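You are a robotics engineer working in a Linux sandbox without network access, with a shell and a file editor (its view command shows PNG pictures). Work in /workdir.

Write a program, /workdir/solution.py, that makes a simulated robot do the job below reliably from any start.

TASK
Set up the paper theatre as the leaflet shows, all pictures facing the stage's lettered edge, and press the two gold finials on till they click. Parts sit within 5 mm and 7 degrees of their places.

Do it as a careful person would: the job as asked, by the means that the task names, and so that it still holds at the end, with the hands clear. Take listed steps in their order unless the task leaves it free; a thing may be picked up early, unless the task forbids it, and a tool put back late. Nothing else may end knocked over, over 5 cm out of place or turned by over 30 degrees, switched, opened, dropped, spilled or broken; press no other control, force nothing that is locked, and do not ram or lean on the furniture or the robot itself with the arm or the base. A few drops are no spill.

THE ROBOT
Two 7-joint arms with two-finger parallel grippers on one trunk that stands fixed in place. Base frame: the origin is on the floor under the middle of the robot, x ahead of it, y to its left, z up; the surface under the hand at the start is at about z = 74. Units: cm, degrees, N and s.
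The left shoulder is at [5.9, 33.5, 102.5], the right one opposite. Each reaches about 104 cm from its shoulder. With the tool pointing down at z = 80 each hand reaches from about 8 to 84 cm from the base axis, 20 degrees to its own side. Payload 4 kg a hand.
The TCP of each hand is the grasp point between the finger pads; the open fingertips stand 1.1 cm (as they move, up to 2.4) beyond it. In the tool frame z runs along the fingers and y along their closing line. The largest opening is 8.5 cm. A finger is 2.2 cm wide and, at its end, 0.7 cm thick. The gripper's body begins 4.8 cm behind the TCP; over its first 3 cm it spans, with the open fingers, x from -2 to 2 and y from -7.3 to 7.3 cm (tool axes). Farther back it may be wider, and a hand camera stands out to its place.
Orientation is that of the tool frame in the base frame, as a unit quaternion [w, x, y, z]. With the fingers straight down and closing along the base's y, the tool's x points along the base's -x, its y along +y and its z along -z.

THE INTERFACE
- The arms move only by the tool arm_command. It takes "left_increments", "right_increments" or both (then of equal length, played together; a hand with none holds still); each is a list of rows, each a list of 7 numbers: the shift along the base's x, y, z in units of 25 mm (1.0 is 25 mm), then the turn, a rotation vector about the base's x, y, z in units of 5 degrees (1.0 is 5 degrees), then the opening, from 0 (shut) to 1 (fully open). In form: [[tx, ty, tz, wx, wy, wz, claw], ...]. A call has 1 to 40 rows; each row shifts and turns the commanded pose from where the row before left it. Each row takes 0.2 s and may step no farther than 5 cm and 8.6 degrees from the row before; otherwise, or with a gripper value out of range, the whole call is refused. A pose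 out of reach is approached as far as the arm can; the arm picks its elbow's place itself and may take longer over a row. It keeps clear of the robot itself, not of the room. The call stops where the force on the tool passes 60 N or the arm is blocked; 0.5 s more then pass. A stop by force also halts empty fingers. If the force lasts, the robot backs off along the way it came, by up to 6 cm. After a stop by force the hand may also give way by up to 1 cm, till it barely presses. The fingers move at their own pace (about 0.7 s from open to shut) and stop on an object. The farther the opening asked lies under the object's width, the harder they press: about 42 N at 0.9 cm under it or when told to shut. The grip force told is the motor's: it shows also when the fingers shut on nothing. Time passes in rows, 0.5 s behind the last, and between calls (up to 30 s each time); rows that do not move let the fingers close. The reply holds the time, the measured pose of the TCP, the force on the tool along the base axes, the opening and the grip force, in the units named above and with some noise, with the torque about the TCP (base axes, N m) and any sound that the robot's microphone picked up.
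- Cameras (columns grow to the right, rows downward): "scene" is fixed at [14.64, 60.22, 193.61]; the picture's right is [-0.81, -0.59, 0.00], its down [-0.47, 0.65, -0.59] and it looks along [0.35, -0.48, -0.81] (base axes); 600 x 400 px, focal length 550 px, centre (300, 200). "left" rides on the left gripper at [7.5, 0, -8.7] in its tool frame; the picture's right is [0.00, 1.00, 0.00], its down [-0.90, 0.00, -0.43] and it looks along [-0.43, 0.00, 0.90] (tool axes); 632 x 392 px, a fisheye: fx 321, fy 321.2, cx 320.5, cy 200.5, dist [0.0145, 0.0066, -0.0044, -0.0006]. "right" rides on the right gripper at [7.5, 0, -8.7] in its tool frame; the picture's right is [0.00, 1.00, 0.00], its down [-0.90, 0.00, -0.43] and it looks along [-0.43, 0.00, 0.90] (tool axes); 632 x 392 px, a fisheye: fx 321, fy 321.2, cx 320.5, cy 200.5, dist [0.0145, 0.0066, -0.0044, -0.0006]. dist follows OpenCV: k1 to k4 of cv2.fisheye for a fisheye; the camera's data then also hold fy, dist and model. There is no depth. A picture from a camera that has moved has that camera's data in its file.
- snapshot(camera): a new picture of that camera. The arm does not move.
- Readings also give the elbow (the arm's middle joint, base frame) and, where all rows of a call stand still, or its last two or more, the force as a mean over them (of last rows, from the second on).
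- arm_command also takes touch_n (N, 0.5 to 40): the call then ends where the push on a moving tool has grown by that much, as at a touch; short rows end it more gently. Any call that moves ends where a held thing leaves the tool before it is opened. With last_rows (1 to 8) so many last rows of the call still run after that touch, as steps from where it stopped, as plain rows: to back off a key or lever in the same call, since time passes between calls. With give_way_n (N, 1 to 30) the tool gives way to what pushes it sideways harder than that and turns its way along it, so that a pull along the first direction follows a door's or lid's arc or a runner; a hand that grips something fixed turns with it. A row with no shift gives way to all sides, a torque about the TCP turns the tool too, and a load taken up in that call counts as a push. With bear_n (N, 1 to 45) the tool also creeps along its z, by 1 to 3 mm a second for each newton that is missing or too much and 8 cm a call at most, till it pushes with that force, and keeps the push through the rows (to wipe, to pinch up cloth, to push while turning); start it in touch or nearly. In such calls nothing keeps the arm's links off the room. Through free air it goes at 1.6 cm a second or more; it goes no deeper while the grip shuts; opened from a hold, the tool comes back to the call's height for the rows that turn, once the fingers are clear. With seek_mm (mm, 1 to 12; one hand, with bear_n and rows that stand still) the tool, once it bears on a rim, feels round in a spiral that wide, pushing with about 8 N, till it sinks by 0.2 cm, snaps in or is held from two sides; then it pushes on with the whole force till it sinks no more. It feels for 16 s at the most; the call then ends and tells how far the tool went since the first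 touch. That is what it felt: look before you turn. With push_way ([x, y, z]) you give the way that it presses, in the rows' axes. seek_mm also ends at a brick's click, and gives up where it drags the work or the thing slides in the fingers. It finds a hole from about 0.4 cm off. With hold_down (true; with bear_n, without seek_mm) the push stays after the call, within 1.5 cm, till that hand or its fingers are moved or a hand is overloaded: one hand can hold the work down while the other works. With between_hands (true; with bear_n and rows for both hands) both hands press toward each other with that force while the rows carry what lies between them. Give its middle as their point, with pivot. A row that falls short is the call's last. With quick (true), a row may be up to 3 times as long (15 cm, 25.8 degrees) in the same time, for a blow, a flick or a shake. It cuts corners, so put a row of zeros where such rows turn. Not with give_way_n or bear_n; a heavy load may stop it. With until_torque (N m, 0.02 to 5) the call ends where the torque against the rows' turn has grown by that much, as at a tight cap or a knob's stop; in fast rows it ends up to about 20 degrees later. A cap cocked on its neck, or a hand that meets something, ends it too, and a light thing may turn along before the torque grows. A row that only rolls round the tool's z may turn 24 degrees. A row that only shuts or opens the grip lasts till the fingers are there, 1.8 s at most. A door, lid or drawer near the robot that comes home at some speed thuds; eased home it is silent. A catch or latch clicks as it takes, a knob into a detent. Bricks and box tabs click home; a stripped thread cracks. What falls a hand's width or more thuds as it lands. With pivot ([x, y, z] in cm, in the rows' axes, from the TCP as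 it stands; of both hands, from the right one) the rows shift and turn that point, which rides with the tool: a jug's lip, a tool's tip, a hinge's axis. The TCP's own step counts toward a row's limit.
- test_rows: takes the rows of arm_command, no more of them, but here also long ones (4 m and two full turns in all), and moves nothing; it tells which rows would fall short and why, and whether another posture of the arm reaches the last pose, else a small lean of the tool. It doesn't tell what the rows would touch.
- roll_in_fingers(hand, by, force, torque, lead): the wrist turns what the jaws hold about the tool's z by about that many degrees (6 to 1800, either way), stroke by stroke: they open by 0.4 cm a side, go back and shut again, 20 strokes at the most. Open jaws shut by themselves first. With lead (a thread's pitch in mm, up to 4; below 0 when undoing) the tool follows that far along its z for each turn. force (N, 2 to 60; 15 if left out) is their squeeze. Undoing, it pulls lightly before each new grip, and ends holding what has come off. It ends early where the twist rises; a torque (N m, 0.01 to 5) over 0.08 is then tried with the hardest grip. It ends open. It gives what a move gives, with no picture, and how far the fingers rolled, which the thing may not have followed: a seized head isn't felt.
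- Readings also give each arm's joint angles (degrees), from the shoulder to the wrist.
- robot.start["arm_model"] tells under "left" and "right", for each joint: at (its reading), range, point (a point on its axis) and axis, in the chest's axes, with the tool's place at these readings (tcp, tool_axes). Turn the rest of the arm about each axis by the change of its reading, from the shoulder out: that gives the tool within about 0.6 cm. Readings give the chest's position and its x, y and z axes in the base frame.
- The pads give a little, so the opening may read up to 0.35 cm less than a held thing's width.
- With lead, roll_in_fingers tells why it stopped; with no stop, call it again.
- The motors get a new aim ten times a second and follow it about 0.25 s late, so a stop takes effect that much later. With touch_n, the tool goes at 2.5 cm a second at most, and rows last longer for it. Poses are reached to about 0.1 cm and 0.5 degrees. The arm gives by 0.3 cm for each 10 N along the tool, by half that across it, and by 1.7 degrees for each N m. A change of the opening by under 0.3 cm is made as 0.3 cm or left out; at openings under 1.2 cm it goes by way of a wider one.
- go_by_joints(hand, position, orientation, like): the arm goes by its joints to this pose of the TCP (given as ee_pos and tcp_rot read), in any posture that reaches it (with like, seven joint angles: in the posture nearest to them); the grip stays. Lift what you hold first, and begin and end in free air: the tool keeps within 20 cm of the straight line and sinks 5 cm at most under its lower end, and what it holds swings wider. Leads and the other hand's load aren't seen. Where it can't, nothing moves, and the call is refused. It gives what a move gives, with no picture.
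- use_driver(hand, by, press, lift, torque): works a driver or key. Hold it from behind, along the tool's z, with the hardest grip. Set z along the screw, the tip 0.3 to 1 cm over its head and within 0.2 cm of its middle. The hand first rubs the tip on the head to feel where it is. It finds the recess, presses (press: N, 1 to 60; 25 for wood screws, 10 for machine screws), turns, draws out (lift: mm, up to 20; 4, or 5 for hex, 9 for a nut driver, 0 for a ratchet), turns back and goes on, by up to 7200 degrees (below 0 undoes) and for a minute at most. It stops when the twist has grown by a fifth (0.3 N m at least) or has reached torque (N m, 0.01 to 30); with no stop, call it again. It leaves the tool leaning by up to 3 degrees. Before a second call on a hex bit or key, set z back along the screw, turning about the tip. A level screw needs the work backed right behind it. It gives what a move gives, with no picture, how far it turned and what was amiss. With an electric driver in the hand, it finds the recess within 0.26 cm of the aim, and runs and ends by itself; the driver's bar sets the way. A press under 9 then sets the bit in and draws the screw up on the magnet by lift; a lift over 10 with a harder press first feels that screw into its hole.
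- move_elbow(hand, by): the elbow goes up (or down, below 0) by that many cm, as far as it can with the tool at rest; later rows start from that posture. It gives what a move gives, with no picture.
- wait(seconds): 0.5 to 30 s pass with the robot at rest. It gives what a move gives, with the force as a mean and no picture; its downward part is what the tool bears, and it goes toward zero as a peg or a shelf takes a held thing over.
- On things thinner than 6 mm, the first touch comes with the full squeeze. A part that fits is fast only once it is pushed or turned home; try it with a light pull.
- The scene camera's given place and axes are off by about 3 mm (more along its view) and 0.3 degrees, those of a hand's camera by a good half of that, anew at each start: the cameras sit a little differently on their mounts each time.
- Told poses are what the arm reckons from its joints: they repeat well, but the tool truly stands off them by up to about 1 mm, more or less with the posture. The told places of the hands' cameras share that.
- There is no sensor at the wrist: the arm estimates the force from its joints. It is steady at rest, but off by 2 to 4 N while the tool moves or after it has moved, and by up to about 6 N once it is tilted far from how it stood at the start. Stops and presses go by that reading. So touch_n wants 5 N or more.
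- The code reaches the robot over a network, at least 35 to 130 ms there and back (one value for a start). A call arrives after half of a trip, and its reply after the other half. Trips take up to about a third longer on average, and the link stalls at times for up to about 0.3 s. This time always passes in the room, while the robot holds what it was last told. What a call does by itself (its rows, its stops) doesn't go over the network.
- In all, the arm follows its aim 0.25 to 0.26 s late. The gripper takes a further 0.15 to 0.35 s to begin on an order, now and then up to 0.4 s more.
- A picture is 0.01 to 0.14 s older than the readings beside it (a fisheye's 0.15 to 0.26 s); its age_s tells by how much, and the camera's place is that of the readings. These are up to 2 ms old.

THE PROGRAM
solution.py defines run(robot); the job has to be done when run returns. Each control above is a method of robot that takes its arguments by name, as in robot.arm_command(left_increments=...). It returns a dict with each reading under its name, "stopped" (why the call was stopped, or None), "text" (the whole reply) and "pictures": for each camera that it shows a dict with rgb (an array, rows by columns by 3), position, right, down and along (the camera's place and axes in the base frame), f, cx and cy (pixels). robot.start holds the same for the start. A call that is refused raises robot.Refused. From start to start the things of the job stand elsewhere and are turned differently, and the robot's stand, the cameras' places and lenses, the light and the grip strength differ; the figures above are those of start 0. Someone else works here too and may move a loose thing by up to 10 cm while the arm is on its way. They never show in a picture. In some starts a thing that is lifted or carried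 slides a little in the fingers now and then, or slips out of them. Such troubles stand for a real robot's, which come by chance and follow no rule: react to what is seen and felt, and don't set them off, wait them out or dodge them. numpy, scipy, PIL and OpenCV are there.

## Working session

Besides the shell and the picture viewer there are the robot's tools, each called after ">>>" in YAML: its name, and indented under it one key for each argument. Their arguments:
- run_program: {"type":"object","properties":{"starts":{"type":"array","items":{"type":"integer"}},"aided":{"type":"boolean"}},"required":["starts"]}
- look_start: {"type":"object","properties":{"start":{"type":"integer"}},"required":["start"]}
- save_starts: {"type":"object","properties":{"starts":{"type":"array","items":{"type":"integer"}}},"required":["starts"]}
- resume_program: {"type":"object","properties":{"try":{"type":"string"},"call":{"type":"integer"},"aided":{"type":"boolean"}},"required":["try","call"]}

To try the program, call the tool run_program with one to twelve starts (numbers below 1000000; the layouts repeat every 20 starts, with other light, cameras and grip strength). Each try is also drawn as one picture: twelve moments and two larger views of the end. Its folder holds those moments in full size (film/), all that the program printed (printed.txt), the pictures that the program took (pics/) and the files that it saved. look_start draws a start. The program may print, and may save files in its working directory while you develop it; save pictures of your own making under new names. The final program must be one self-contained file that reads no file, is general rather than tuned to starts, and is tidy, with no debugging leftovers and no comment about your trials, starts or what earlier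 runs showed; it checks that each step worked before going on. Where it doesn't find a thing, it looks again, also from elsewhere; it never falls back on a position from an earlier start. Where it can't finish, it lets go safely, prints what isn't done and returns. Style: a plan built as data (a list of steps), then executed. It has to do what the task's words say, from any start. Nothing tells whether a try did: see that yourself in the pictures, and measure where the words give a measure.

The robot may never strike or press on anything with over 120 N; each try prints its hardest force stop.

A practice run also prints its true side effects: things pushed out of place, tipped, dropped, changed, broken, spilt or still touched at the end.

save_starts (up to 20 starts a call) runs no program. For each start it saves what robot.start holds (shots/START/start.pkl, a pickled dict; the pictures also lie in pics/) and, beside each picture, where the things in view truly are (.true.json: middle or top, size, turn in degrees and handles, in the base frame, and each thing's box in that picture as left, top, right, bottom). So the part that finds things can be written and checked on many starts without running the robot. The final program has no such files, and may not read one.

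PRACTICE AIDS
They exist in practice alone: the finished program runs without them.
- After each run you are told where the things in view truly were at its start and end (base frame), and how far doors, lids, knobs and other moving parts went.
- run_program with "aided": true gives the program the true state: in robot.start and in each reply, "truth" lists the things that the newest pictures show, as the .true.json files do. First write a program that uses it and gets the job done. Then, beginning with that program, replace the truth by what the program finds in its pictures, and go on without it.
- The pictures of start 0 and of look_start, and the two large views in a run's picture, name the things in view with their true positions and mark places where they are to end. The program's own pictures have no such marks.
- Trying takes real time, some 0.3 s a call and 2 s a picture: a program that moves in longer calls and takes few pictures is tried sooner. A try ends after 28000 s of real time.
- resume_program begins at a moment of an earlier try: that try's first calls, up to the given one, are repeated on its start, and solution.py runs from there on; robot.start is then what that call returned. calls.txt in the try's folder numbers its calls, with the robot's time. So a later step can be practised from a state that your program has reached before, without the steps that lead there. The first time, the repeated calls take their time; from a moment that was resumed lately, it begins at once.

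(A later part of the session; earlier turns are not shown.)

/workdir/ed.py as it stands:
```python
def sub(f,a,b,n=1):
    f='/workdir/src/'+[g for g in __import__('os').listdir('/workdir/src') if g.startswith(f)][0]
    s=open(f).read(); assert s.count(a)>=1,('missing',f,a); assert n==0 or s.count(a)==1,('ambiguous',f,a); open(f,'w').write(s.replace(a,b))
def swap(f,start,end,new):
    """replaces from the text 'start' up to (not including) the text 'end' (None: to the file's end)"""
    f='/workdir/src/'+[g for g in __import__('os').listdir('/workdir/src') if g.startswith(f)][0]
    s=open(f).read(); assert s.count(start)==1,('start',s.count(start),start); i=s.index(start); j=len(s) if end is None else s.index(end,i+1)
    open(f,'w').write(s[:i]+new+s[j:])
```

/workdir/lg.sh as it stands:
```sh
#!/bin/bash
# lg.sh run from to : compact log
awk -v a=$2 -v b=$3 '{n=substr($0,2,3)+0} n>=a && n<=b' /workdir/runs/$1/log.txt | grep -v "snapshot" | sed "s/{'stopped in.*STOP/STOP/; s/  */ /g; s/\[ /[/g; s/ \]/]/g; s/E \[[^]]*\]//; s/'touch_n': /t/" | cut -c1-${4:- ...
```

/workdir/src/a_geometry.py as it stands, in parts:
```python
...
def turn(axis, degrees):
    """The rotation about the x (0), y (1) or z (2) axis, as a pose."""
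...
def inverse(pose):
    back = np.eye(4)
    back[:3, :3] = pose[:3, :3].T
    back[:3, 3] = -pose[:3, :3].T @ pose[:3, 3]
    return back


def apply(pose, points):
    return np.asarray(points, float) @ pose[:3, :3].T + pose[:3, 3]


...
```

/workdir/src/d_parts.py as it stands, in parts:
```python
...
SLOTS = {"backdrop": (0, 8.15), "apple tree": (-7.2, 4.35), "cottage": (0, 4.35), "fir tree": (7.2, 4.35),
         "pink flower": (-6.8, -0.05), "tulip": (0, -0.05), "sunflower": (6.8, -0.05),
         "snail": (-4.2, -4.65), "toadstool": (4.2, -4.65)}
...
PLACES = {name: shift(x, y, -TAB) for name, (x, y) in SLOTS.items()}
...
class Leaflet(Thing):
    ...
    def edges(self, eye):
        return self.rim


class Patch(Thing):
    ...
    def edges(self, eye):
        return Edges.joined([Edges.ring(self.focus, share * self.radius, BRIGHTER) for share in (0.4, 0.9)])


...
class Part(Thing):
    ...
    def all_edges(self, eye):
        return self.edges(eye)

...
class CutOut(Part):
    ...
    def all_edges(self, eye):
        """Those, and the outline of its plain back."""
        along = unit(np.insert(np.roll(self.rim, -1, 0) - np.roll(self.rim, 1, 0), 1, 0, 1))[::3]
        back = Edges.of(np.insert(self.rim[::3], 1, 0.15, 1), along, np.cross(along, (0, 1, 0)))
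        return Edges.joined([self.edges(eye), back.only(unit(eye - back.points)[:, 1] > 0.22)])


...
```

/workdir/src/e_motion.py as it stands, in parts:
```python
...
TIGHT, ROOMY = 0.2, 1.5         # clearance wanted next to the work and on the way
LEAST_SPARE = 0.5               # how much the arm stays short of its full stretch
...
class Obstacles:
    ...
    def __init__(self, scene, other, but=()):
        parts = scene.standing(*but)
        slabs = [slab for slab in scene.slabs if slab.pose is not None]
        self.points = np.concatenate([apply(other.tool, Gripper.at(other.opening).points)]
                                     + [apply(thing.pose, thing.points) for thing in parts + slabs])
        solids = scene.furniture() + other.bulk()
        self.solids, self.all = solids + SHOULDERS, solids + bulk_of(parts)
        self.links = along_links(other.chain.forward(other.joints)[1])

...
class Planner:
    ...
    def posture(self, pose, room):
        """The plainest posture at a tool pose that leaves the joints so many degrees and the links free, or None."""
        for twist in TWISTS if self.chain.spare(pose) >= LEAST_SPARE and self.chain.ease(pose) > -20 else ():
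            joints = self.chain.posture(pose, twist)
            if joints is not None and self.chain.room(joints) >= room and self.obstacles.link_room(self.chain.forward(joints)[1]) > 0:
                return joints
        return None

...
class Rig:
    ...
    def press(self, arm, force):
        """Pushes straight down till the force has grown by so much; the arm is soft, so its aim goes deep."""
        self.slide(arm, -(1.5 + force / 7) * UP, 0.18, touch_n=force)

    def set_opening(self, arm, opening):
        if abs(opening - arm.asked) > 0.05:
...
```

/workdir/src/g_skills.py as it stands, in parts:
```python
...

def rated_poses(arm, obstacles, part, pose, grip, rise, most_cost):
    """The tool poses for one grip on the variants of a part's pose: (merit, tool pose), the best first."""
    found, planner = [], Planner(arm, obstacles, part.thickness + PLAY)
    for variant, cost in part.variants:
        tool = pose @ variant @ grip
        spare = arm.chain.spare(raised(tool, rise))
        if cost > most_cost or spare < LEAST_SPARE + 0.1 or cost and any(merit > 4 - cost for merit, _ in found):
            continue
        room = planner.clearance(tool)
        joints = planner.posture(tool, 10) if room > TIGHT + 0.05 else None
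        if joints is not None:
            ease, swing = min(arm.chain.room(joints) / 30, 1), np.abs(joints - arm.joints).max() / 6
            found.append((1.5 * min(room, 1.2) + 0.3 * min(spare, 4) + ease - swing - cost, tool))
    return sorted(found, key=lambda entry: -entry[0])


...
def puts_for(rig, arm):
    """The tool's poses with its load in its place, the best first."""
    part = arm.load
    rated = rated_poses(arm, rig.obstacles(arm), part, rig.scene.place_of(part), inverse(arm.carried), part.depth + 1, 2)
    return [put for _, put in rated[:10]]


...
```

```bash
cd /workdir; awk '/^class Part/,/^class Finial/' src/d_parts.py; awk '/^class Finial/,0' src/d_parts.py
```

```text
class Part(Thing):
    """A thing to be set in the stage.

    It offers grips (tool poses in its frame, with their merit) and variants (turns of it that change nothing
    or next to nothing, with their cost). Its leeway is how far it may stand off its place; depth is how far
    it goes into that place, and slack how much of that may be missing when it is let go. Its falls are the
    ways it may come to rest when dropped (tipped over, turned in its plane), the likeliest first.
    """

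    slack, pecks, lost_at = 0.8, ((0, 0.2), (0, -0.2), (0.25, 0), (-0.25, 0)), None

    def lose(self, pose):
        """Notes that it has gone from this pose."""
        self.put(None)
        self.lost_at = apply(pose, self.focus)[:2]

    def all_edges(self, eye):
        return self.edges(eye)

    def waiting(self, put):
        """Where the tool waits, to look, before it goes to this pose."""
        return raised(put, self.depth + 1)

    def in_fingers(self, view, pose):
        """Its pose, corrected by as much as the camera of the hand that holds it can see."""
        return pose


class CutOut(Part):
    """A flat picture with a tab; its frame lies in the middle of the tab's lower edge."""

    thickness, depth, leeway, scale = 0.3, TAB, (0.2, 0.1, 0.03, 2.0, 0.3, 0.3), 50
    falls = [(-90, 0), (90, 0), *product((-72, 72), range(0, 360, 90)), *product((0,), range(0, 360, 24)),
             *product((-46, 46, -22, 22), range(0, 360, 45))]

    def __init__(self, name, extras=Boxes()):
        self.layers, self.extras, (x, z) = PICTURES[name], extras, HANDLES[name]
        if name in SLOTS:
            self.layers = [(CREAM, panel(-tab_half(name) + 0.1, tab_half(name) - 0.1, 0.1, 1.3))] + self.layers
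        self.paint = np.full((18 * self.scale, 24 * self.scale), -1, np.int32)
        for index, (_, shape) in enumerate(self.layers):
            cv2.fillPoly(self.paint, [self._cells(shape)], index)
        filled = cv2.dilate((self.paint >= 0).astype(np.uint8), cv2.getStructuringElement(cv2.MORPH_ELLIPSE, (13, 13)))
        self.rim = cv2.findContours(filled, cv2.RETR_EXTERNAL, cv2.CHAIN_APPROX_NONE)[0][0][::4, 0] / self.scale - (12, 1)
        inner = np.argwhere(filled[::self.scale, ::self.scale])[:, ::-1] - (12, 1)
        flat = np.concatenate([self.rim[::5], inner])
        low, high = flat.min(0), flat.max(0)
        super().__init__(name, Boxes.spanning((low[0], high[0], -0.15, 0.15, low[1], high[1])) + extras,
                         np.concatenate([np.insert(flat, 1, 0, 1), extras.outline(0.7)]))
        self.face = Edges.joined([self._layer_edges(index) for index in range(len(self.layers))])
        self.focus = np.array([0, 0, 0.6 * high[1]])
        self.variants = [(shift(z=TAB) @ turn(0, np.clip(lean, -2, 2)) @ shift(z=z - TAB)
                          @ turn(0, lean - np.clip(lean, -2, 2)) @ shift(z=-z), abs(lean))
                         for lean in (0, -2, 2, -3.5, 3.5, -5, 5, -7, 7)]
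        grips = [(grip_at(x, z, beyond, flip, tilt, self.thickness), tilt)
                 for beyond, flip, tilt in product((1.7, 1.1, 0.5, -0.1, -0.7), (0, 180), range(-40, 41, 10))]
        self.grips = [(grip, min(self._covered(grip), 6) / 2 - abs(tilt) / 25) for grip, tilt in grips
                      if self._covered(grip) > 2.3 and self._clears(grip)]

    def _cells(self, flat):
        return np.round((np.asarray(flat) + (12, 1)) * self.scale).astype(np.int32)

    def layer_at(self, flat):
        cells = np.clip(self._cells(flat), 0, np.array(self.paint.shape[::-1]) - 1)
        return self.paint[cells[..., 1], cells[..., 0]]

    def _covered(self, grip):
        """How many square cm of the picture a pad covers."""
        x, z = np.meshgrid(np.arange(-1, 1.1, 0.2), fingertip(self.thickness) - np.arange(0.1, 3.7, 0.2))
        return 0.04 * (self.layer_at(apply(grip, np.stack([x, 0 * x, z], -1))[..., ::2]) >= 0).sum()

    def _clears(self, grip):
        gripper = Gripper.at(self.thickness)
        return min(gripper.body.distance(apply(inverse(grip), self.points)),
                   self.extras.distance(apply(grip, gripper.points))) > 0.35

    def rescues(self):
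        """Grips that get it up from the table: (grip, merit, the width across its edges or 0 for one on its faces)."""
        for z, flip, tilt in product((1.6, 3.0, HANDLES[self.name][1]), (0, 180), range(0, 360, 15)):
            grip = grip_at(0, z, 0.8, flip, tilt, self.thickness)
            if self._covered(grip) > 1.5 and self._clears(grip):
                yield grip, 2, 0
        outline = np.concatenate([np.insert(self.rim, 1, 0, 1), self.extras.outline(0.1)])
        for angle in range(-75, 91, 15):
            across, _, along = apply(turn(1, -angle), outline).T
            for middle in np.arange(along.min(), along.max(), 0.4):
                aside = np.abs(along - middle)
                ends = [np.where(aside < 1.35, side * across - 0.15 * aside, -99).argmax() for side in (-1, 1)]
                width, spot = np.ptp(across[ends]), turn(1, angle) @ shift(across[ends].mean(), 0, middle)
                merit = -aside[ends].max() - abs(angle) / 60 - norm(spot[:3, 3] - self.focus) / 8
                for side, flip, tilt in product((-90, 90), (-90, 90), (0, -14, 14)):
                    if 1 < width < 7.2 and aside[ends].max() < 0.6:
                        yield spot @ turn(0, side) @ grip_at(0, 0, -0.3, flip, tilt, width), merit - abs(tilt) / 12, width

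    def _layer_edges(self, index):
        """The edges of one coloured shape where it lies on top and stands out against what is beside it."""
        shape = self.layers[index][1]
        closed = np.concatenate([shape, shape[:1]])
        run = np.concatenate([[0], np.cumsum(norm(np.diff(closed, axis=0)))])
        spots = np.arange(0.13, run[-1], 0.6 if run[-1] > 20 else 0.28)
        flat = np.stack([np.interp(spots, run, closed[:, i]) for i in (0, 1)], 1)
        along = unit(np.diff(closed, axis=0))[np.searchsorted(run, spots) - 1]
        outward = along[:, ::-1] * (1, -1)
        colours = tones([colour for colour, _ in self.layers] + [CREAM])
        step = colours[self.layer_at(flat + 0.1 * outward)] - colours[index]
        keep = (self.layer_at(flat - 0.06 * outward) == index) & (norm(step) > 0.35)
        return Edges.of(np.insert(flat, 1, -0.15, 1), np.insert(along, 1, 0, 1), np.insert(outward, 1, 0, 1),
                        step, 0.8).only(keep)

    def edges(self, eye):
        """The picture's edges, if the eye is far enough in front of it."""
        return self.face.only(unit(eye - self.face.points)[:, 1] < -0.22)

    def all_edges(self, eye):
        """Those, and the outline of its plain back."""
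        along = unit(np.insert(np.roll(self.rim, -1, 0) - np.roll(self.rim, 1, 0), 1, 0, 1))[::3]
        back = Edges.of(np.insert(self.rim[::3], 1, 0.15, 1), along, np.cross(along, (0, 1, 0)))
        return Edges.joined([self.edges(eye), back.only(unit(eye - back.points)[:, 1] > 0.22)])


class Backdrop(CutOut):
    """Its tab is so long that it goes halfway in, askew, when one corner catches on the end of the slot."""

    slack, pecks = 0.4, ((0.4, 0), (-0.4, 0), (0, 0.2), (0, -0.2))


class Arch(CutOut):
    """A bar with two holes under a flat crest; its frame lies in the middle of the bar's underside."""

    depth, leeway, pecks = POST_HEIGHT - POST_SHOULDER, (0.6, 0.6, 0.03, 1.0, 0.1, 2.0), ()

    def __init__(self):
        x, y, z = BAR
        super().__init__("arch", Boxes.spanning((-x, x, -y, y, 0, z)))
        self.focus, self.variants = np.array([0, 0, z]), [(np.eye(4), 0)]

    def edges(self, eye):
        """The crest's picture, the holes and the bar's outline."""
        x, y, z = BAR
        sets = [super().edges(eye)]
        if unit(eye)[2] > 0.3:
            sets += [Edges.ring((s * POST_X, 0, z), 0.46, (1, 0.3, 0), count=12) for s in (-1, 1)]
        for outward in np.array([(1, 0, 0), (0, 1, 0), (-1, 0, 0), (0, -1, 0)], float):
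            middle, along = outward * BAR, np.cross(UP, outward) * BAR
            near = (eye - middle) @ outward > 0
            level = 0 if near == (eye[2] > z / 2) else z
            side = Edges.line(middle - along + level * UP, middle + along + level * UP, outward + (2 * level - z) * UP,
                              FROM_RED, 0.4, 0.6 if outward[1] else 0.25)
            behind_crest = outward[1] and level and not near
            sets.append(side.only(np.abs(side.points[:, 0]) > (11 if behind_crest else -1)))
        return Edges.joined(sets)


class Post(Part):
    """A red rod with a thin peg on top; its frame lies in the middle of its foot."""

    thickness, depth, leeway, slack = 2 * POST_RADIUS, POST_DEPTH, (0.1, 0.1, 0.03, 2.0, 2.0, 0), 1.2
    variants = [(turn(2, spin), 0) for spin in range(0, 360, 20)]
    falls = [(tip, 0) for tip in (90, 82, 98, 70, 110, 55, 38, 20, 0)]

    def __init__(self, name):
        rings = [Edges.ring(z * UP, POST_RADIUS if z < POST_SHOULDER else PEG_RADIUS, BRIGHTER, count=6).points
                 for z in np.linspace(0, POST_HEIGHT, 22)]
        super().__init__(name, Boxes.spanning((-0.7, 0.7, -0.7, 0.7, 0, POST_SHOULDER),
                                              (-0.4, 0.4, -0.4, 0.4, POST_SHOULDER, POST_HEIGHT)), np.concatenate(rings))
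        self.focus = np.array([0, 0, 12.0])
        self.grips = [(grip_at(0, POST_SHOULDER - 1.9, 1.8, 0, tilt, self.thickness), 3 - abs(tilt) / 25)
                      for tilt in (0, -15, 15, 30)]

    def rescues(self):
        """Grips across it that leave its top free: (grip, merit, width)."""
        for z, spin, tilt in product((4, 7, 10), range(0, 360, 15), (-110, -90, -70, -50, 50, 70, 90, 110)):
            yield turn(2, spin) @ grip_at(0, z, 0.2, 0, tilt, self.thickness), -abs(z - 8) / 4, self.thickness

    @staticmethod
    def band(eye):
        return Edges.joined([arc_edges(z, POST_RADIUS, eye, s * UP, TO_RED, 0.5) for z, s in zip(BAND, (-1, 1))])

    def edges(self, eye):
        return Edges.joined([cylinder_edges(POST_RADIUS, 0.3, BAND[0] - 0.2, eye, FROM_RED, 0.5, 0.4), self.band(eye)])

    def all_edges(self, eye):
        """Those, and its two ends."""
        return Edges.joined([self.edges(eye), arc_edges(0, POST_RADIUS, eye, -UP, FROM_RED, 0.5),
                             arc_edges(POST_SHOULDER, POST_RADIUS, eye, UP, FROM_RED, 0.5),
                             cylinder_edges(PEG_RADIUS, POST_SHOULDER + 0.4, POST_HEIGHT - CHAMFER, eye, (0, 0, 0))])

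    def in_fingers(self, view, pose):
        slides = [pose @ shift(z=z) for z in np.arange(-3, 2, 0.04)]
        scores = match_poses(self.band, slides, [view])
        return slides[scores.argmax()] if scores.max() > 0.5 else pose


class Finial(Part):
class Finial(Part):
    """A gold ball on a collar; its frame lies in the ball's middle, with the socket toward -z."""

    thickness, depth, slack, focus = 2 * BALL_RADIUS, POST_HEIGHT - POST_SHOULDER - BAR[2], 0.65, np.zeros(3)
    leeway, pecks = (0.4, 0.4, 0.03, 0, 0, 0), ((0.28, 0), (-0.28, 0), (0, 0.25), (0, -0.25), (0.55, 0), (-0.55, 0))
    variants = [(turn(2, spin), 0) for spin in range(0, 360, 15)]
    clicks_before = 0               # how many clicks had been heard when it was brought to its peg

    def __init__(self, name):
        self.grips = [(grip_at(0, 0, 0.75, 0, tilt, self.thickness), 3 - abs(tilt + 20) / 20) for tilt in range(-40, 1, 10)]
        rings = [Edges.ring(z * UP, np.sqrt(BALL_RADIUS ** 2 - z ** 2), BRIGHTER, count=10).points
                 for z in (-0.55, 0, 0.55, 0.9, 1.09)]
        rings.append(Edges.ring(-BALL_HEIGHT * UP, COLLAR_RADIUS, BRIGHTER, count=10).points)
        super().__init__(name, Boxes.spanning((-0.8, 0.8, -0.8, 0.8, -BALL_HEIGHT, 0.8)), np.concatenate(rings))

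    def waiting(self, put):
        """So far behind the peg that the ball doesn't hide it."""
        ahead = put[:3, :3] @ (0.81, 0, 0.59)
        return shift(*-(2.6 + 3.1 * ahead[2]) / max(norm(ahead[:2]) ** 2, 0.25) * ahead[:2]) @ super().waiting(put)

    def in_fingers(self, view, pose):
        """The ball is seen to slide across the line of sight only."""
        x, y, z = apply(inverse(pose), view.eye)
        sight = turn(2, np.degrees(np.arctan2(y, x))) @ turn(1, np.degrees(np.arctan2(np.hypot(x, y), z)))
        fit = fit_pose(self.ball, pose @ sight, [view], self.leeway)
        return fit.pose @ inverse(sight) if fit.share > 0.4 else pose

    def peg(self, eye):
        """The outline of its peg against the arch's bar, as seen from above."""
        tip = self.depth - BALL_HEIGHT
        steep = eye[2] - tip > norm(eye[:2]) * CHAMFER / (PEG_RADIUS - TIP_RADIUS)
        near = Edges.ring(-BALL_HEIGHT * UP, PEG_RADIUS, TO_RED, 0.2, 24)
        far = Edges.ring((tip - CHAMFER * steep) * UP, PEG_RADIUS if steep else TIP_RADIUS, TO_RED, 0.2, 24)
        edges = Edges.joined([near.only(near.outward @ eye > 0), far.only(far.outward @ eye <= 0),
                              cylinder_edges(PEG_RADIUS, -BALL_HEIGHT, tip - CHAMFER, eye, TO_RED, 0.2, 0.15)])
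        rays = edges.points - eye
        behind = eye + rays * (-BALL_HEIGHT - eye[2]) / rays[:, 2:]
        return edges._replace(step=edges.step * (np.abs(behind[:, :2]) < (1.2, 0.9)).all(1, keepdims=True))

    @staticmethod
    def ball(eye):
        return ball_edges(np.zeros(3), BALL_RADIUS, eye, FROM_GOLD, 0.0)

    @staticmethod
    def _behind_collar(eye, points):
        rays = unit(points - eye)
        rise = np.where(np.abs(rays[:, 2:]) < 1e-6, 1e-6, rays[:, 2:])
        levels = np.linspace(-BALL_HEIGHT - 0.03, COLLAR_HEIGHT - BALL_HEIGHT, 8)
        return np.any([norm((eye + rays * (z - eye[2]) / rise)[:, :2]) < COLLAR_RADIUS for z in levels], 0)

    def edges(self, eye):
        """The outline of ball and collar against what lies behind them, and the socket's mouth."""
        ball = self.ball(eye)
        ball = ball.only(~self._behind_collar(eye, ball.points) & (ball.points[:, 2] > -0.7))
        mouth = -BALL_HEIGHT * UP
        rim = Edges.ring(mouth, COLLAR_RADIUS, FROM_GOLD, 0.0, 28)
        rim = rim.only((((eye - rim.points) * rim.outward).sum(1) > 0) != (eye[2] < mouth[2]))
        collar = Edges.joined([rim._replace(outward=rim.outward - UP),
                               cylinder_edges(COLLAR_RADIUS, mouth[2], mouth[2] + COLLAR_HEIGHT, eye, FROM_GOLD, 0.0, 0.12,
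                                              COLLAR_RADIUS - NECK_RADIUS)])
        collar = collar.only(norm(np.cross(unit(collar.points - eye), eye)) > BALL_RADIUS + 0.06)
        socket = Edges.ring(mouth + 0.06 * UP, SOCKET_RADIUS, BRIGHTER, count=12)
        return Edges.joined([ball, collar, socket.only(np.full(12, unit(eye - mouth)[2] < -0.5))])
```

```bash
cd /workdir
awk '/^class Thing/,/^class Slab/' src/d_parts.py; ./lg.sh 026_start127 334 400 150 | grep -v "gold_balls" | head -60
```

```text
class Thing:
    """Something on the table: its look (edges), its bulk (boxes, points) and where it was last seen (pose)."""

    def __init__(self, name, boxes, points):
        self.name, self.boxes, self.points = name, boxes, points
        self.base, self.local = None, None

    @property
    def pose(self):
        if self.base is None:
            return self.local
        return None if self.base.pose is None else self.base.pose @ self.local

    def put(self, pose, base=None):
        """Notes where it is; with a base it rides along when that is seen to have moved."""
        self.base, self.local = base, pose if base is None else inverse(base.pose) @ pose


class Leaflet(Thing):
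    """An A3 sheet that leans back; its frame lies in the middle of its foot."""

    def __init__(self):
        lean = turn(0, -32)
        super().__init__("leaflet", Boxes.spanning((-21.5, 21.5, -0.5, 12, 0, 30.5)).moved(lean), np.zeros((0, 3)))
        corners = np.array([(-21, 0, 0), (21, 0, 0), (21, 0, 29.7), (-21, 0, 29.7)])
        self.rim = Edges.joined([Edges.line(start, end, np.cross((0, 1, 0), end - start), DARKER, spacing=1.0)
                                 for start, end in zip(corners, np.roll(corners, -1, 0))]).moved(lean)

    def edges(self, eye):
        return self.rim


class Patch(Thing):
    """A piece of the table to be looked over."""

    def __init__(self, x, y, radius=10.0):
        super().__init__("table", Boxes(), np.zeros((0, 3)))
        self.focus, self.radius = np.zeros(3), radius
        self.put(shift(x, y, TABLE_Z + 3.2))

    def edges(self, eye):
        return Edges.joined([Edges.ring(self.focus, share * self.radius, BRIGHTER) for share in (0.4, 0.9)])


class Slab(Thing):
[334 581] fit track slab share 0.84 n 1185 moved [-0.06 0.05 0.] [0. 0. -0.02] at [63.42 -1.81 77.] -97.2 
[334 581] fit measure first finial share 0.68 n 19 moved [-0.04 -0.01 -0.06] [-0. 0. 0.] at [54.05 -13.18 94.04] -97.2 [(334, [54.0, -13.3, 93.9], 104
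[334 581] STEP 17 press_finial right second finial cpu 45
[335 583] arm_ r 1 [47.31 -8.01 104.15 112.43 -0.03 0.25] F [2.5 -0.1 0.2] op 8.49 0.0  
[336 597] go_b r 0 J [-16. 35. -32. 72. 18. 78. 165.] [58.04 -32. 100.01 -0.11 -0.11 -0.] F [-1.2 0.6 -1.1] op 8.49 0.1  
[339 616] go_b r 0 J [11. 42. 32. 60. -25. 69. -163.] [71.96 -35.92 99.99 0.21 14.93 -0.14] F [-0.5 2.1 -1.1] op 8.49 0.0  
[342 619] arm_ r 7 [75.13 -40.69 80.77 -0. 0.11 -0.11] F [-0.5 -0.5 -1.6] op 8.49 0.1  
[345 623] go_b r 0 J [-15. 70. 2. 30. -2. 80. -164.] [73.91 -51.05 80.76 -0. -0.11 0.34] F [0.4 1.1 -0.6] op 8.49 0.0  
[347 624] fit measure_finial slab share 0.68 n 32 moved [-0. -0.02 -0.03] [0. 0. 0.] at [74.29 -46.51 75.1] 0.0 
[347 624] fit measure_finial slab share 0.70 n 32 moved [0. -0. 0.] [0. 0. 0.] at [74.29 -46.52 75.09] 0.0 
[347 624] fit measure_finial second finial share 0.93 n 71 moved [-0.01 -0.01 0.02] [-3.01 3.79 -0.] at [74.27 -46.51 75.08] 12.7 [(347, [74.4, -46.6,
[347 624] fit measure_finial second finial share 0.76 n 50 moved [-0.01 -0.01 0.01] [-1.54 8.27 0.] at [74.28 -46.51 75.1] 18.3 [(347, [74.4, -46.6, 7
[347 624] fit measure_finial second finial share 0.84 n 47 moved [-0. -0. 0.02] [-7.24 -0.93 -0.] at [74.28 -46.51 75.1] -169.8 [(347, [74.4, -46.6, 7
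[347 624] fit measure_finial second finial share 0.72 n 49 moved [0. -0. 0.02] [5.64 -4.76 -0.] at [74.28 -46.52 75.09] 26.0 [(347, [74.4, -46.6, 75.2
[347 624] fit measure_finial second finial share 0.37 n 21 moved [0.11 0.1 0.] [0. 0. 0.] at [74.4 -46.42 75.5] 0.0 [(347, [74.4, -46.6, 75.2], -117.0
[347 624] TROUBLE the right hand finds no grip for the second finial
[348 642] go_b r 0 J [16. 21. -2. 82. 2. 72. 161.] [51.99 -19.01 103.97 0.12 4.93 0.22] F [-0.3 0.3 -0.5] op 8.49 0.2  
[349 645] arm_ l 10 [52.02 16.96 103.95 0.23 4.82 0.1] F [-1.5 -0.9 -0.6] op 1.47 0.1  
[350 647] arm_ l 1 [52. 16.96 103.98 0.23 4.82 0.1] F [-1.3 -0.9 -0.4] op 8.52 0.1  
[355 649] STEP 17 press_finial right second finial cpu 51
[356 655] arm_ l 10 [39.95 40.04 104.98 59.9 0.14 -0.21] F [-0.2 -3.2 -0.2] op 8.52 0.0  
[357 673] go_b r 0 J [-4. 65. 16. 42. -15. 74. -165.] [73.46 -43.5 80.68 -0.11 0.11 0.] F [0.3 -0.2 1.6] op 8.49 0.0  
[360 675] arm_ r 4 [73.9 -50.98 80.75 -0.11 -0. 0.11] F [0.2 0.6 0.] op 8.49 0.1  
[362 676] fit measure_finial slab share 0.70 n 32 moved [-0.01 -0.01 -0.03] [0. 0. 0.] at [74.31 -46.5 75.07] 0.0 
[362 676] fit measure_finial slab share 0.65 n 30 moved [-0.01 -0. -0.01] [0. 0. 0.] at [74.31 -46.5 75.08] 0.0 
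[362 676] fit measure_finial second finial share 0.88 n 66 moved [-0.01 0. 0.03] [-2.73 7.78 0.] at [74.27 -46.51 75.08] 12.8 [(362, [74.4, -46.6, 75.
[362 676] fit measure_finial second finial share 0.91 n 67 moved [-0. -0.01 0.05] [3.24 -15.67 0.] at [74.27 -46.5 75.04] 20.7 [(362, [74.4, -46.6, 75
[362 676] fit measure_finial second finial share 0.71 n 40 moved [0.02 -0. 0.01] [-3.96 -6.37 -0.] at [74.29 -46.5 75.06] -160.6 [(362, [74.4, -46.6, 
[362 676] fit measure_finial second finial share 0.83 n 43 moved [0.02 -0. 0.01] [-6.74 0.04 -0.] at [74.29 -46.5 75.07] -170.0 [(362, [74.4, -46.6, 7
[362 676] fit measure_finial second finial share 0.46 n 27 moved [0.18 0.02 0.] [0. 0. 0.] at [74.49 -46.48 75.5] 0.0 [(362, [74.4, -46.6, 75.2], -117
[362 676] TROUBLE the right hand finds no grip for the second finial
[363 694] go_b r 0 J [15. 21. -4. 82. 3. 72. 160.] [51.98 -18.97 104.01 0.11 5.04 -0.12] F [1.4 0.8 0.4] op 8.49 0.1  
[364 697] arm_ l 10 [51.96 16.97 103.97 -0.11 5.04 0.12] F [0.1 0.4 0.7] op 8.52 0.1  
[369 699] STEP 17 press_finial right second finial cpu 57
[370 705] arm_ l 10 [39.98 40.01 104.95 60.1 -0.06 -0.1] F [1.5 -0.7 -1.3] op 8.52 0.0  
[371 723] go_b r 0 J [1. 68. 30. 36. -29. 80. -163.] [75.07 -40.9 80.66 0.11 0.11 0.23] F [0.9 1.9 2.4] op 8.49 0.1  
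[374 726] go_b r 0 J [-14. 70. 2. 30. -2. 80. -164.] [73.89 -51.04 80.83 0.23 -0.23 -0.11] F [-0.5 0.4 -0.1] op 8.49 0.0  
[376 728] fit measure_finial slab share 0.68 n 30 moved [0.01 -0.05 -0.12] [0. 0. 0.] at [74.31 -46.5 75.06] 0.0 
[376 728] fit measure_finial slab share 0.68 n 30 moved [-0. -0. -0.01] [0. 0. 0.] at [74.3 -46.5 75.08] 0.0 
[376 728] fit measure_finial second finial share 0.93 n 68 moved [-0. -0. 0.03] [-2.56 6.33 -0.] at [74.28 -46.51 75.06] 12.7 [(376, [74.4, -46.6, 75.
[376 728] fit measure_finial second finial share 0.79 n 52 moved [0.01 -0. 0.02] [-0.42 13.34 0.] at [74.28 -46.51 75.07] 17.7 [(376, [74.4, -46.6, 75
[376 728] fit measure_finial second finial share 0.74 n 49 moved [0.01 0. 0.02] [6.48 -3.17 0.] at [74.29 -46.51 75.06] 25.7 [(376, [74.4, -46.6, 75.2
[376 728] fit measure_finial second finial share 0.75 n 46 moved [0.01 0. 0.01] [7.63 3.37 -0.] at [74.29 -46.51 75.07] -169.2 [(376, [74.4, -46.6, 75
[376 728] fit measure_finial second finial share 0.43 n 24 moved [0.13 0.06 0.] [0. 0. 0.] at [74.44 -46.44 75.5] 0.0 [(376, [74.4, -46.6, 75.2], -117
[376 728] TROUBLE the right hand finds no grip for the second finial
[377 746] go_b r 0 J [16. 21. -3. 82. 3. 72. 161.] [52.02 -19.01 104. 0.01 5.16 0.11] F [1. 1.4 -0.5] op 8.49 0.1  
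[378 749] arm_ l 10 [52.04 17.01 103.95 0.1 5.04 -0.35] F [-0.4 0.9 0.2] op 8.52 0.0  
[383 751] STEP 17 press_finial right second finial cpu 62
[384 757] arm_ l 10 [39.96 39.97 105.02 60.1 0.11 0.2] F [0.4 -2.1 0.5] op 8.52 0.0  
[385 774] go_b r 0 J [1. 69. 30. 36. -28. 80. -164.] [75.06 -40.82 80.61 0.11 0. 0.11] F [-1. 0.9 -0.6] op 8.49 0.0  
[388 778] go_b r 0 J [-14. 69. 2. 31. -2. 80. -164.] [73.91 -50.96 80.84 0.23 -0.23 0.] F [-0.2 1. 0.6] op 8.49 0.1  
[390 779] fit measure_finial slab share 0.70 n 32 moved [-0. -0.02 -0.05] [0. 0. 0.] at [74.29 -46.5 75.09] 0.0 
[390 779] fit measure_finial slab share 0.71 n 32 moved [-0. -0. -0.] [0. 0. 0.] at [74.28 -46.5 75.09] 0.0 
[390 779] fit measure_finial second finial share 0.97 n 71 moved [-0.01 -0. 0.02] [-2.46 4.12 0.] at [74.26 -46.5 75.08] 12.7 [(390, [74.4, -46.6, 75.
[390 779] fit measure_finial second finial share 0.70 n 46 moved [-0. -0. 0.01] [-1.54 6.87 -0.] at [74.27 -46.5 75.09] 18.3 [(390, [74.4, -46.6, 75.2
[390 779] fit measure_finial second finial share 0.76 n 52 moved [0.01 0. 0.01] [5.01 -6.72 -0.] at [74.28 -46.5 75.07] 26.4 [(390, [74.4, -46.6, 75.2
[390 779] fit measure_finial second finial share 0.78 n 45 moved [0. -0. 0.01] [3.58 0.36 -0.] at [74.28 -46.5 75.09] -170.0 [(390, [74.4, -46.6, 75.2
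[390 779] fit measure_finial second finial share 0.45 n 25 moved [0.2 0.03 0.] [0. 0. 0.] at [74.49 -46.47 75.5] 0.0 [(390, [74.4, -46.6, 75.2], -117.
[390 779] TROUBLE the right hand finds no grip for the second finial
[391 797] go_b r 0 J [16. 21. -3. 82. 3. 72. 160.] [52. -18.99 104.02 -0.23 5.04 -0.1] F [-0.6 -0.5 -1.] op 8.49 0.1  
```

```bash
cd /workdir; ./lg.sh 026_start126 462 512 170 | grep -v "gold_balls"
```

```text
[462 939] fit measure_finial slab share 0.66 n 37 moved [-0.01 0.16 0.22] [0. 0. 0.] at [32.22 -22.07 75.51] 0.0 
[462 939] fit measure_finial slab share 0.32 n 18 moved [-0.21 0.04 0.04] [0. 0. 0.] at [32.01 -22.03 75.13] 0.0 
[462 939] fit measure_finial second finial share 0.51 n 39 moved [-0. 0.03 0.06] [8.38 -9.91 0.] at [31.95 -22.02 75.15] 136.1 [(462, [65.9, 12.9, 93.9], -139.0, 0), (462
[462 939] fit measure_finial second finial share 0.44 n 34 moved [-0.01 0.05 0.05] [3.94 -17.02 0.] at [31.95 -22.02 75.15] 123.7 [(462, [65.9, 12.9, 93.9], -139.0, 0), (
[462 939] fit measure_finial second finial share 0.38 n 34 moved [-0.06 0.01 0.01] [-5.86 -4.98 -0.] at [31.97 -22.02 75.18] -20.5 [(462, [65.9, 12.9, 93.9], -139.0, 0), 
[462 939] fit measure_finial second finial share 0.37 n 34 moved [-0.06 0.02 0.03] [-1.79 4.51 -0.] at [31.97 -22.02 75.18] -27.3 [(462, [65.9, 12.9, 93.9], -139.0, 0), (
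[462 939] fit measure_finial second finial share 0.97 n 65 moved [-0.01 -0.01 0.01] [0. 0. 0.] at [32.21 -22.08 75.51] 0.0 [(462, [65.9, 12.9, 93.9], -139.0, 0), (462, [3
[463 942] arm_ r 1 [41.23 -23.47 78.19 -24.04 -39.99 0.22] F [-0.8 2.3 0.8] op 3.39 0.1  
[464 944] arm_ r 6 [37.04 -22.83 78.6 -19.84 -30.16 0.14] F [-0.3 0.4 -0.2] op 3.39 0.0  
[466 945] fit check_unmoved second finial share 1.00 n 28 moved [0. 0.05 0.] [0. 0. 0.] at [32.21 -22.03 75.51] 0.0 [(466, [65.9, 12.9, 93.9], -139.0, 0), (466, [32.2, -2
[467 949] arm_ r 7 {t12} [32.79 -22.24 77.08 -14.95 -20. 0.05] F [0.6 -0.1 2.7] op 3.39 0.0  
[468 950] arm_ r 1 [32.79 -22.24 77.07 -14.95 -20. 0.05] F [0.6 -0.1 2.7] op 2.11 27.2  
[469 951] arm_ r 3 [32.76 -22.25 79.07 -14.95 -20. 0.05] F [-2.6 -0.6 -2.4] op 2.11 26.7  
[470 955] go_b r 0 J [7. 38. -3. 68. -19. 74. 92.] [60.47 -14.33 97.84 -84.7 -19.89 -0.22] F [1.5 0.9 -1.8] op 2.11 27.1  
[471 957] arm_ r 5 [68.47 -14.34 97.88 -84.75 -19.88 0.1] F [0.5 2.8 2.3] op 2.11 27.0  
[473 958] fit in_fingers slab share 1.00 n 17 moved [-0.05 -0.04 0.] [0. 0. 0.] at [68.44 -13.77 96.32] 96.6 
[473 958] fit measure_peg second finial share 0.92 n 33 moved [-0.07 -0.01 -0.] [0. 0. 0.] at [68.17 -12. 94.1] 95.2 [(473, [65.9, 12.9, 93.9], -139.0, 0), (473, [68.4, -
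[474 960] arm_ r 4 [68.16 -12.56 97.21 -84.8 -19.9 -0.08] F [0.8 1.4 3.] op 2.11 26.2  
[475 962] arm_ r 7 {t8} [68.22 -12.52 95.76 -84.77 -19.96 0.18] F [1.5 0.4 7.2] op 2.11 27.3  
[476 968] arm_ r 28 {t24} [68.47 -12.42 92.44 -84.74 -20.51 0.95] F [-0.3 1. 23.8] op 2.03 26.7  {'heard': 'snap'} 
[477 970] arm_ r 1 [68.49 -12.4 92.48 -84.66 -20.33 0.96] F [1.1 0.1 1.8] op 2.73 0.0  
[477 970] TROUBLE the right arm fell short
[478 974] arm_ r 8 {t20} [68.14 -12.57 98.63 -84.67 -20.05 0.12] F [1.2 0.7 -0.3] op 2.73 0.0  
[479 978] go_b r 0 J [16. 21. -2. 82. 2. 72. 162.] [52.02 -18.99 104. 0.13 4.93 0.34] F [2.3 2. 0.6] op 2.73 0.1  
[480 980] arm_ r 1 [52.01 -18.99 104. 0.12 4.93 0.22] F [2.4 2. 0.6] op 8.5 0.1  
[481 982] arm_ l 10 [51.95 16.96 103.98 -0.22 5.16 0.12] F [0.7 0.1 -0.1] op 1.48 0.1  
[482 984] arm_ l 1 [51.95 16.98 104. -0.11 5.16 0.12] F [0.7 0. 0.] op 8.5 0.1  
[487 986] STEP 17 press_finial right second finial cpu 63
[488 993] arm_ l 10 [40. 39.97 104.95 60.26 0.03 -0.41] F [0.7 -0.7 1.1] op 8.5 0.1  
[488 993] TROUBLE the right hand can't get a view of the second finial
[488 993] TROUBLE the right hand can't get a view of the second finial
[488 993] TROUBLE the right hand can't get a view of the second finial
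[489 1011] go_b r 0 J [6. 58. 3. 27. -11. 77. -154.] [82.16 -21.5 98.1 30.19 20.07 -0.29] F [1.6 2.7 -0.3] op 8.5 0.2  
[491 1012] fit track slab share 0.74 n 80 moved [0.07 0.01 0.] [0. 0. -0.44] at [59.08 -0.29 77.] 94.8 
[491 1012] fit measure second finial share 0.00 n 0 moved [0. 0. 0.] [0. 0. 0.] at [67.96 -12.08 94.1] 94.8 [(491, [66.0, 12.9, 93.9], -139.0, 0), (491, [68.2, -12.1, 93.
[492 1014] arm_ r 3 [82.11 -21.51 102.18 30.15 20.62 -0.07] F [2.6 0.8 -0.7] op 8.5 0.0  
[493 1019] go_b r 0 J [50. 56. 3. 34. 34. 73. -69.] [68.66 11.91 102.07 164.95 -39.87 0.04] F [3.8 -0.2 0.6] op 8.5 0.1  
[494 1020] arm_ r 3 [68.67 11.85 99.32 165.35 -39.86 -0.06] F [2.1 0.6 1.9] op 8.5 0.0  
[496 1021] fit track slab share 0.61 n 107 moved [0.11 -0.05 0.] [0. 0. -0.05] at [59.12 -0.18 77.] 94.8 
[496 1021] fit measure second finial share 0.44 n 8 moved [-0.12 -0.12 0.04] [-0.01 -0.04 0.] at [68.12 -12.09 94.14] 94.8 [(496, [66.0, 12.9, 93.9], -139.0, 0), (496, [6
[496 1021] TROUBLE the second finial isn't seen in its place
[497 1032] go_b r 0 J [-7. 4. -2. 102. 0. 74. 125.] [39.02 -35.98 105.04 -60.26 -0. 0.] F [2.4 1.1 -0.4] op 8.5 0.1  
[498 1035] arm_ r 10 [52. -18.98 103.94 0.12 4.93 0.11] F [2.5 -0.6 0.9] op 8.5 0.1  
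[499 1037] arm_ l 10 [51.99 16.96 104. -0. 5.04 0.] F [-0.5 1.2 0.] op 8.5 0.1  
[504 1040] STEP 17 press_finial right second finial cpu 69
[505 1046] arm_ l 10 [39.95 40.03 104.99 60. -0.37 -0.18] F [0.6 1.6 0.2] op 8.5 0.1  
[506 1050] arm_ r 14 [94.11 -43.42 85.44 -30.07 40.02 -0.28] F [0.6 2.3 -0.1] op 8.5 0.0  
[509 1067] go_b r 0 J [-12. 68. 1. 39. -15. 34. -158.] [93.6 -47.57 85.43 0.11 40.24 -0.04] F [4.9 2. -1.1] op 8.5 0.2  
[511 1068] fit measure_finial slab share 0.20 n 11 moved [-0.28 -0.23 -0.41] [0. 0. 0.] at [93.47 -45.03 74.66] 0.0 
[511 1068] fit measure_finial slab share 0.18 n 10 moved [-0.13 -0.04 0.] [0. 0. 0.] at [93.34 -45.07 75.09] 0.0 
[511 1068] fit measure_finial second finial share 0.25 n 22 moved [0. 0.02 -0.03] [2.26 -5.2 0.] at [93.35 -45.1 75.1] -39.7 [(511, [66.0, 12.9, 93.9], -139.0, 0), (511, 
[511 1068] fit measure_finial second finial share 0.18 n 15 moved [-0.01 0.01 -0.02] [-5.75 3.05 0.] at [93.35 -45.09 75.1] -46.7 [(511, [66.0, 12.9, 93.9], -139.0, 0), (
[511 1068] fit measure_finial second finial share 0.22 n 20 moved [-0.01 -0.02 -0.01] [-3.35 3.4 -0.] at [93.36 -45.08 75.11] -92.3 [(511, [66.0, 12.9, 93.9], -139.0, 0),
[511 1068] fit measure_finial second finial share 0.19 n 19 moved [-0.01 -0. -0.] [-0.34 2.02 0.] at [93.35 -45.07 75.1] -85.0 [(511, [66.0, 12.9, 93.9], -139.0, 0), (511
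[511 1068] fit measure_finial second finial share 0.14 n 10 moved [0.04 -0.01 0.] [0. 0. 0.] at [93.51 -45.05 75.5] 0.0 [(511, [66.0, 12.9, 93.9], -139.0, 0), (511, [68.2
[511 1068] TROUBLE the second finial isn't where it was seen
[512 1086] go_b r 0 J [16. 21. -3. 82. 3. 73. 161.] [51.96 -18.96 104.04 -0. 4.81 -0.11] F [0.4 1.3 -0.2] op 8.5 0.0  
```

```bash
cd /workdir; cat > tmp/e.py <<'E'
from ed import *
sub('d','''    def all_edges(self, eye):
        return self.edges(eye)

    def waiting''','''    def all_edges(self, eye):
        return self.edges(eye)

    def waiting''')
sub('d','''    def put(self, pose, base=None):''','''    def firm_points(self):
        """Its surface as an obstacle."""
        return apply(self.pose, self.points)

    def put(self, pose, base=None):''')
sub('d','''    def _cells(self, flat):''','''    def firm_points(self):
        """It has play in the stage: whichever way it leans, it gives way to a hand that works in front of it."""
        if self.name not in SLOTS or self.base is None or self.base.name != "stage":
            return super().firm_points()
        return apply(self.base.pose @ PLACES[self.name] @ turn(0, -1.5), self.points)

    def _cells(self, flat):''')
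sub('e','''[apply(thing.pose, thing.points) for thing in parts + slabs])''','''[thing.firm_points() for thing in parts + slabs])''')
sub('g','''def rated_poses(arm, obstacles, part, pose, grip, rise, most_cost):
    """The tool poses for one grip on the variants of a part's pose: (merit, tool pose), the best first."""''','''def rated_poses(arm, obstacles, part, pose, grip, rise, most_cost, margin=0.25):
    """The tool poses for one grip on the variants of a part's pose: (merit, tool pose), the best first."""''')
sub('g','spare < LEAST_SPARE + 0.1 or cost and','spare < LEAST_SPARE + margin or cost and')
sub('g','planner.posture(tool, 10) if room > TIGHT + 0.05 else None','planner.posture(tool, 8 + 8 * margin) if room > margin else None')
sub('g','inverse(arm.carried), part.depth + 1, 2)\n    return [put','inverse(arm.carried), part.depth + 1, 2, 0)\n    return [put')
sub('e','''0.18, touch_n=force)
''','''0.18, touch_n=force)
        arm.sent = arm.tool
''')
E
PYTHONPATH=$PYTHONPATH:/workdir python3 tmp/e.py
./lg.sh 026_start127 400 440 150 | grep -v "gold_balls\|measure_fin" | head -34; for r in runs/026_*; do grep -B1 "touch_n': 24" $r/log.txt | grep -v snapshot | cut -c2-4 | tr '\n' ' '; done; echo; grep -h "touch_n': 24" runs/026_*/log.txt | sed 's/  */ /g' | cut -c1-110 | head -20; sed -n '474,477p' runs/026_start126/calls.txt | cut -c1-150
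```

```text
[402 828] arm_ r 4 [73.91 -50.99 80.93 -0.11 -0. 0.] F [0.2 1.7 0.9] op 8.49 0.0  
[405 832] arm_ r 1 [73.91 -50.98 80.94 -0.11 -0. 0.] F [0.4 1.7 0.7] op 4.59 0.1  
[406 834] arm_ r 7 [65.87 -43. 80.95 -0.11 0.11 0.] F [-0.7 1.4 -1.5] op 4.59 0.1  
[407 839] go_b r 0 J [-9. 53. -0. 66. 0. 60. -77.] [66.29 -41.99 81. 94.94 -0.08 0.08] F [-2. 0.1 0.5] op 4.59 0.0  
[408 841] arm_ r 6 [74.35 -47.05 80.95 94.94 0.01 0.16] F [-1. 1.6 -1.2] op 4.59 0.1  
[410 842] fit check_unmoved second finial share 0.95 n 42 moved [-0.09 0.01 0.] [0. 0. 0.] at [74.22 -46.55 75.16] 12.7 [(410, [74.4, -46.6, 75.2], -1
[411 844] arm_ r 2 {t12} [74.3 -47.08 76.94 95.43 -0.08 0.08] F [0.5 -0.6 1.2] op 4.59 0.1  
[412 846] arm_ r 1 [74.28 -47.1 76.98 95.51 -0.01 -0.16] F [-0.5 0.8 0.4] op 2.76 26.8  
[413 847] arm_ r 3 [74.28 -47.07 79.02 95.51 -0.01 -0.16] F [-1.8 2.3 -0.8] op 2.76 27.1  
[414 860] arm_ r 7 [66.25 -42.01 82.97 95.51 -0.01 -0.16] F [0.7 1.4 1.] op 2.76 27.1  
[415 872] go_b r 0 J [-30. 31. -0. 125. -40. 44. 147.] [38. -34.49 82.99 -96.16 -29.79 0.12] F [1. 1.6 -0.1] op 2.76 27.1  
[416 874] arm_ r 5 [39.94 -34.39 78.96 -95.86 -30.19 -0.07] F [-0.6 1.4 -1.] op 2.76 26.8  
[417 875] arm_ r 5 {t8} [39.92 -34.41 77.05 -95.81 -30.19 -0.23] F [-3.7 1.7 1.2] op 2.76 26.9  
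[418 876] arm_ r 1 [39.91 -34.4 77.05 -95.81 -30.19 -0.23] F [-3.4 1.7 1.1] op 3.45 0.0  
[419 877] arm_ r 2 [39.93 -34.41 78.99 -95.86 -30.19 -0.07] F [0. 0.9 0.2] op 3.45 0.1  
[420 879] arm_ r 1 [39.91 -34.41 79.03 -95.81 -30.19 -0.23] F [-0.5 1.9 -0.7] op 8.52 0.1  
[421 883] go_b r 0 J [-0. 30. 0. 121. -0. 30. 85.] [42.32 -33. 80.84 -95.84 -0.08 -0.09] F [-1.2 1.8 0.] op 8.52 0.2  
[424 886] arm_ r 6 [43.17 -44.58 80.85 -125.9 -0. 0.] F [0. 0.2 -0.7] op 8.52 0.0  
[427 889] arm_ r 1 [43.18 -44.56 80.86 -125.74 0.05 0.1] F [-0.1 0.4 -0.5] op 3.45 0.0  
[428 894] go_b r 0 J [1. 36. -0. 109. 4. 50. 8.] [40.37 -33.74 80.73 -168.06 15.72 -0.02] F [1.7 0.6 -1.8] op 3.45 0.0  
[429 894] arm_ r 2 [40.39 -33.75 80.73 -168.15 16.2 0.17] F [1. 0.8 -0.3] op 3.45 0.2  
[431 896] fit check_unmoved second finial share 1.00 n 34 moved [0.01 0.02 -0.] [0. 0. 0.] at [39.95 -33.8 75.11] 21.8 [(431, [39.7, -33.9, 75.0], 143
[432 898] arm_ r 2 {t12} [40.47 -33.73 76.77 -168.17 16.18 0.06] F [-0.2 0.7 0.5] op 3.45 0.0  
[433 899] arm_ r 1 [40.46 -33.73 76.79 -168.06 15.72 -0.02] F [1.3 -0.6 0.6] op 2.13 26.1  
[434 900] arm_ r 3 [40.44 -33.71 78.81 -168.08 15.71 -0.14] F [-0.4 1.1 -0.5] op 2.13 26.4  
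[435 903] arm_ r 3 [40.44 -33.69 82.5 -168.08 15.82 -0.15] F [0.1 2.2 0.1] op 2.13 26.5  
[436 906] go_b r 0 J [9. 29. -0. 120. 14. 40. 37.] LIKEOFF [38.63 -32.3 82.18 -122.87 11.65 -0.2] F [-0.4 0.1 -0.5] op 0.0 19.9  {'stopped (right hand
[437 907] arm_ r 1 [38.68 -32.3 82.2 -122.72 11.65 -0.22] F [0. -0.6 -0.3] op 0.99 0.1  
[437 907] TROUBLE the second finial slipped out of the fingers
[438 914] go_b r 0 J [16. 21. -2. 82. 3. 72. 161.] [51.98 -18.99 103.95 -0.12 4.93 -0.11] F [-0.1 0.1 -0.9] op 0.99 0.0  
[439 916] arm_ r 1 [51.99 -18.98 104.03 -0.12 4.93 -0.11] F [-0.7 -0.3 -1.] op 8.52 0.1  
[440 918] arm_ l 10 [51.95 16.94 104.04 0.11 4.93 -0.12] F [0. 1.2 -2.] op 8.52 0.0  
422 423 - 471 472 427 428 - 475 476 329 330 - 505 506 352 353 - 377 378 392 393 - 449 450 374 375 - 424 425 372 373 - 421 422 418 419 - 467 468 
[423 894] arm_ r 28 {'touch_n': 24} [ 51.19 6.36 95.15 -48.41 -19.65 2.17] F [-3.1 -0.1 1.6] op 2.12 27.1 E [ 
[472 991] arm_ r 28 {'touch_n': 24} [ 75.22 4.68 95.16 -138.62 -32.34 -0.2 ] F [-4. 0. 2.3] op 2.12 27.3 E [ 3
[428 877] arm_ r 28 {'touch_n': 24} [ 65.92 12.65 95.16 -129.9 -21.89 0.82] F [-1.1 0.2 4.9] op 2.07 27.4 E [ 
[476 968] arm_ r 28 {'touch_n': 24} [ 68.47 -12.42 92.44 -84.74 -20.51 0.95] F [-0.3 1. 23.8] op 2.03 26.7 E [
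[330 577] arm_ r 28 {'touch_n': 24} [ 54.31 -12.8 95.1 112.69 -10.38 -1.81] F [-1.6 -0.5 -0.1] op 2.07 27.0 E 
[506 1076] arm_ r 28 {'touch_n': 24} [ 56.93 11.34 95.25 -142.47 -21.47 0.6 ] F [-0.3 0.5 0.9] op 2.13 26.8 E 
[353 722] arm_ r 28 {'touch_n': 24} [ 72.87 -12.3 95.32 -147.01 -22.39 0.38] F [-2.5 0. 2. ] op 2.08 37.7 E [ 
[378 764] arm_ r 28 {'touch_n': 24} [ 49.21 -7.54 95.25 -56.48 -20.29 1.27] F [-2.7 -0.2 0.4] op 2.08 38.5 E [
[393 775] arm_ r 28 {'touch_n': 24} [ 72.95 -10.26 95.23 -133.92 -21.84 0.52] F [-1.7 0. 0.3] op 2.13 37.6 E [
[450 901] arm_ r 28 {'touch_n': 24} [ 48.61 -10.9 95.19 -43.75 -19.82 0.86] F [-0.9 -0.2 0.2] op 2.13 37.9 E [
[375 770] arm_ r 28 {'touch_n': 24} [ 70.56 -6.92 95.25 -127.54 -21.6 0.5 ] F [-0.8 2.1 3.5] op 2.11 26.4 E [ 
[425 853] arm_ r 28 {'touch_n': 24} [ 46.47 -10.14 95.21 -37.25 -19.82 1.11] F [ 0.9 -1.4 0.6] op 2.08 26.9 E 
[373 811] arm_ r 28 {'touch_n': 24} [ 78.4 -5.33 95.24 -139.29 -32.19 0.43] F [3.3 1.6 1.4] op 2.13 32.2 E [ 3
[422 904] arm_ r 28 {'touch_n': 24} [ 53.81 -9.31 95.12 -169.61 -21.7 -0.58] F [2.5 2.3 0.3] op 2.07 32.2 E [ 
[419 852] arm_ r 28 {'touch_n': 24} [ 55.27 -10.95 95.33 -87.18 -20.59 1.25] F [1. 0.3 3.7] op 2.11 39.1 E [ 2
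[468 957] arm_ r 28 {'touch_n': 24} [ 53.64 14.28 95.6 -116.88 -22.53 0.58] F [ 0.5 -2.3 2.8] op 2.11 38.5 E [
474 959.5 s arm_command
475 961.5 s arm_command
476 967.6 s arm_command
477 970.0 s arm_command
```

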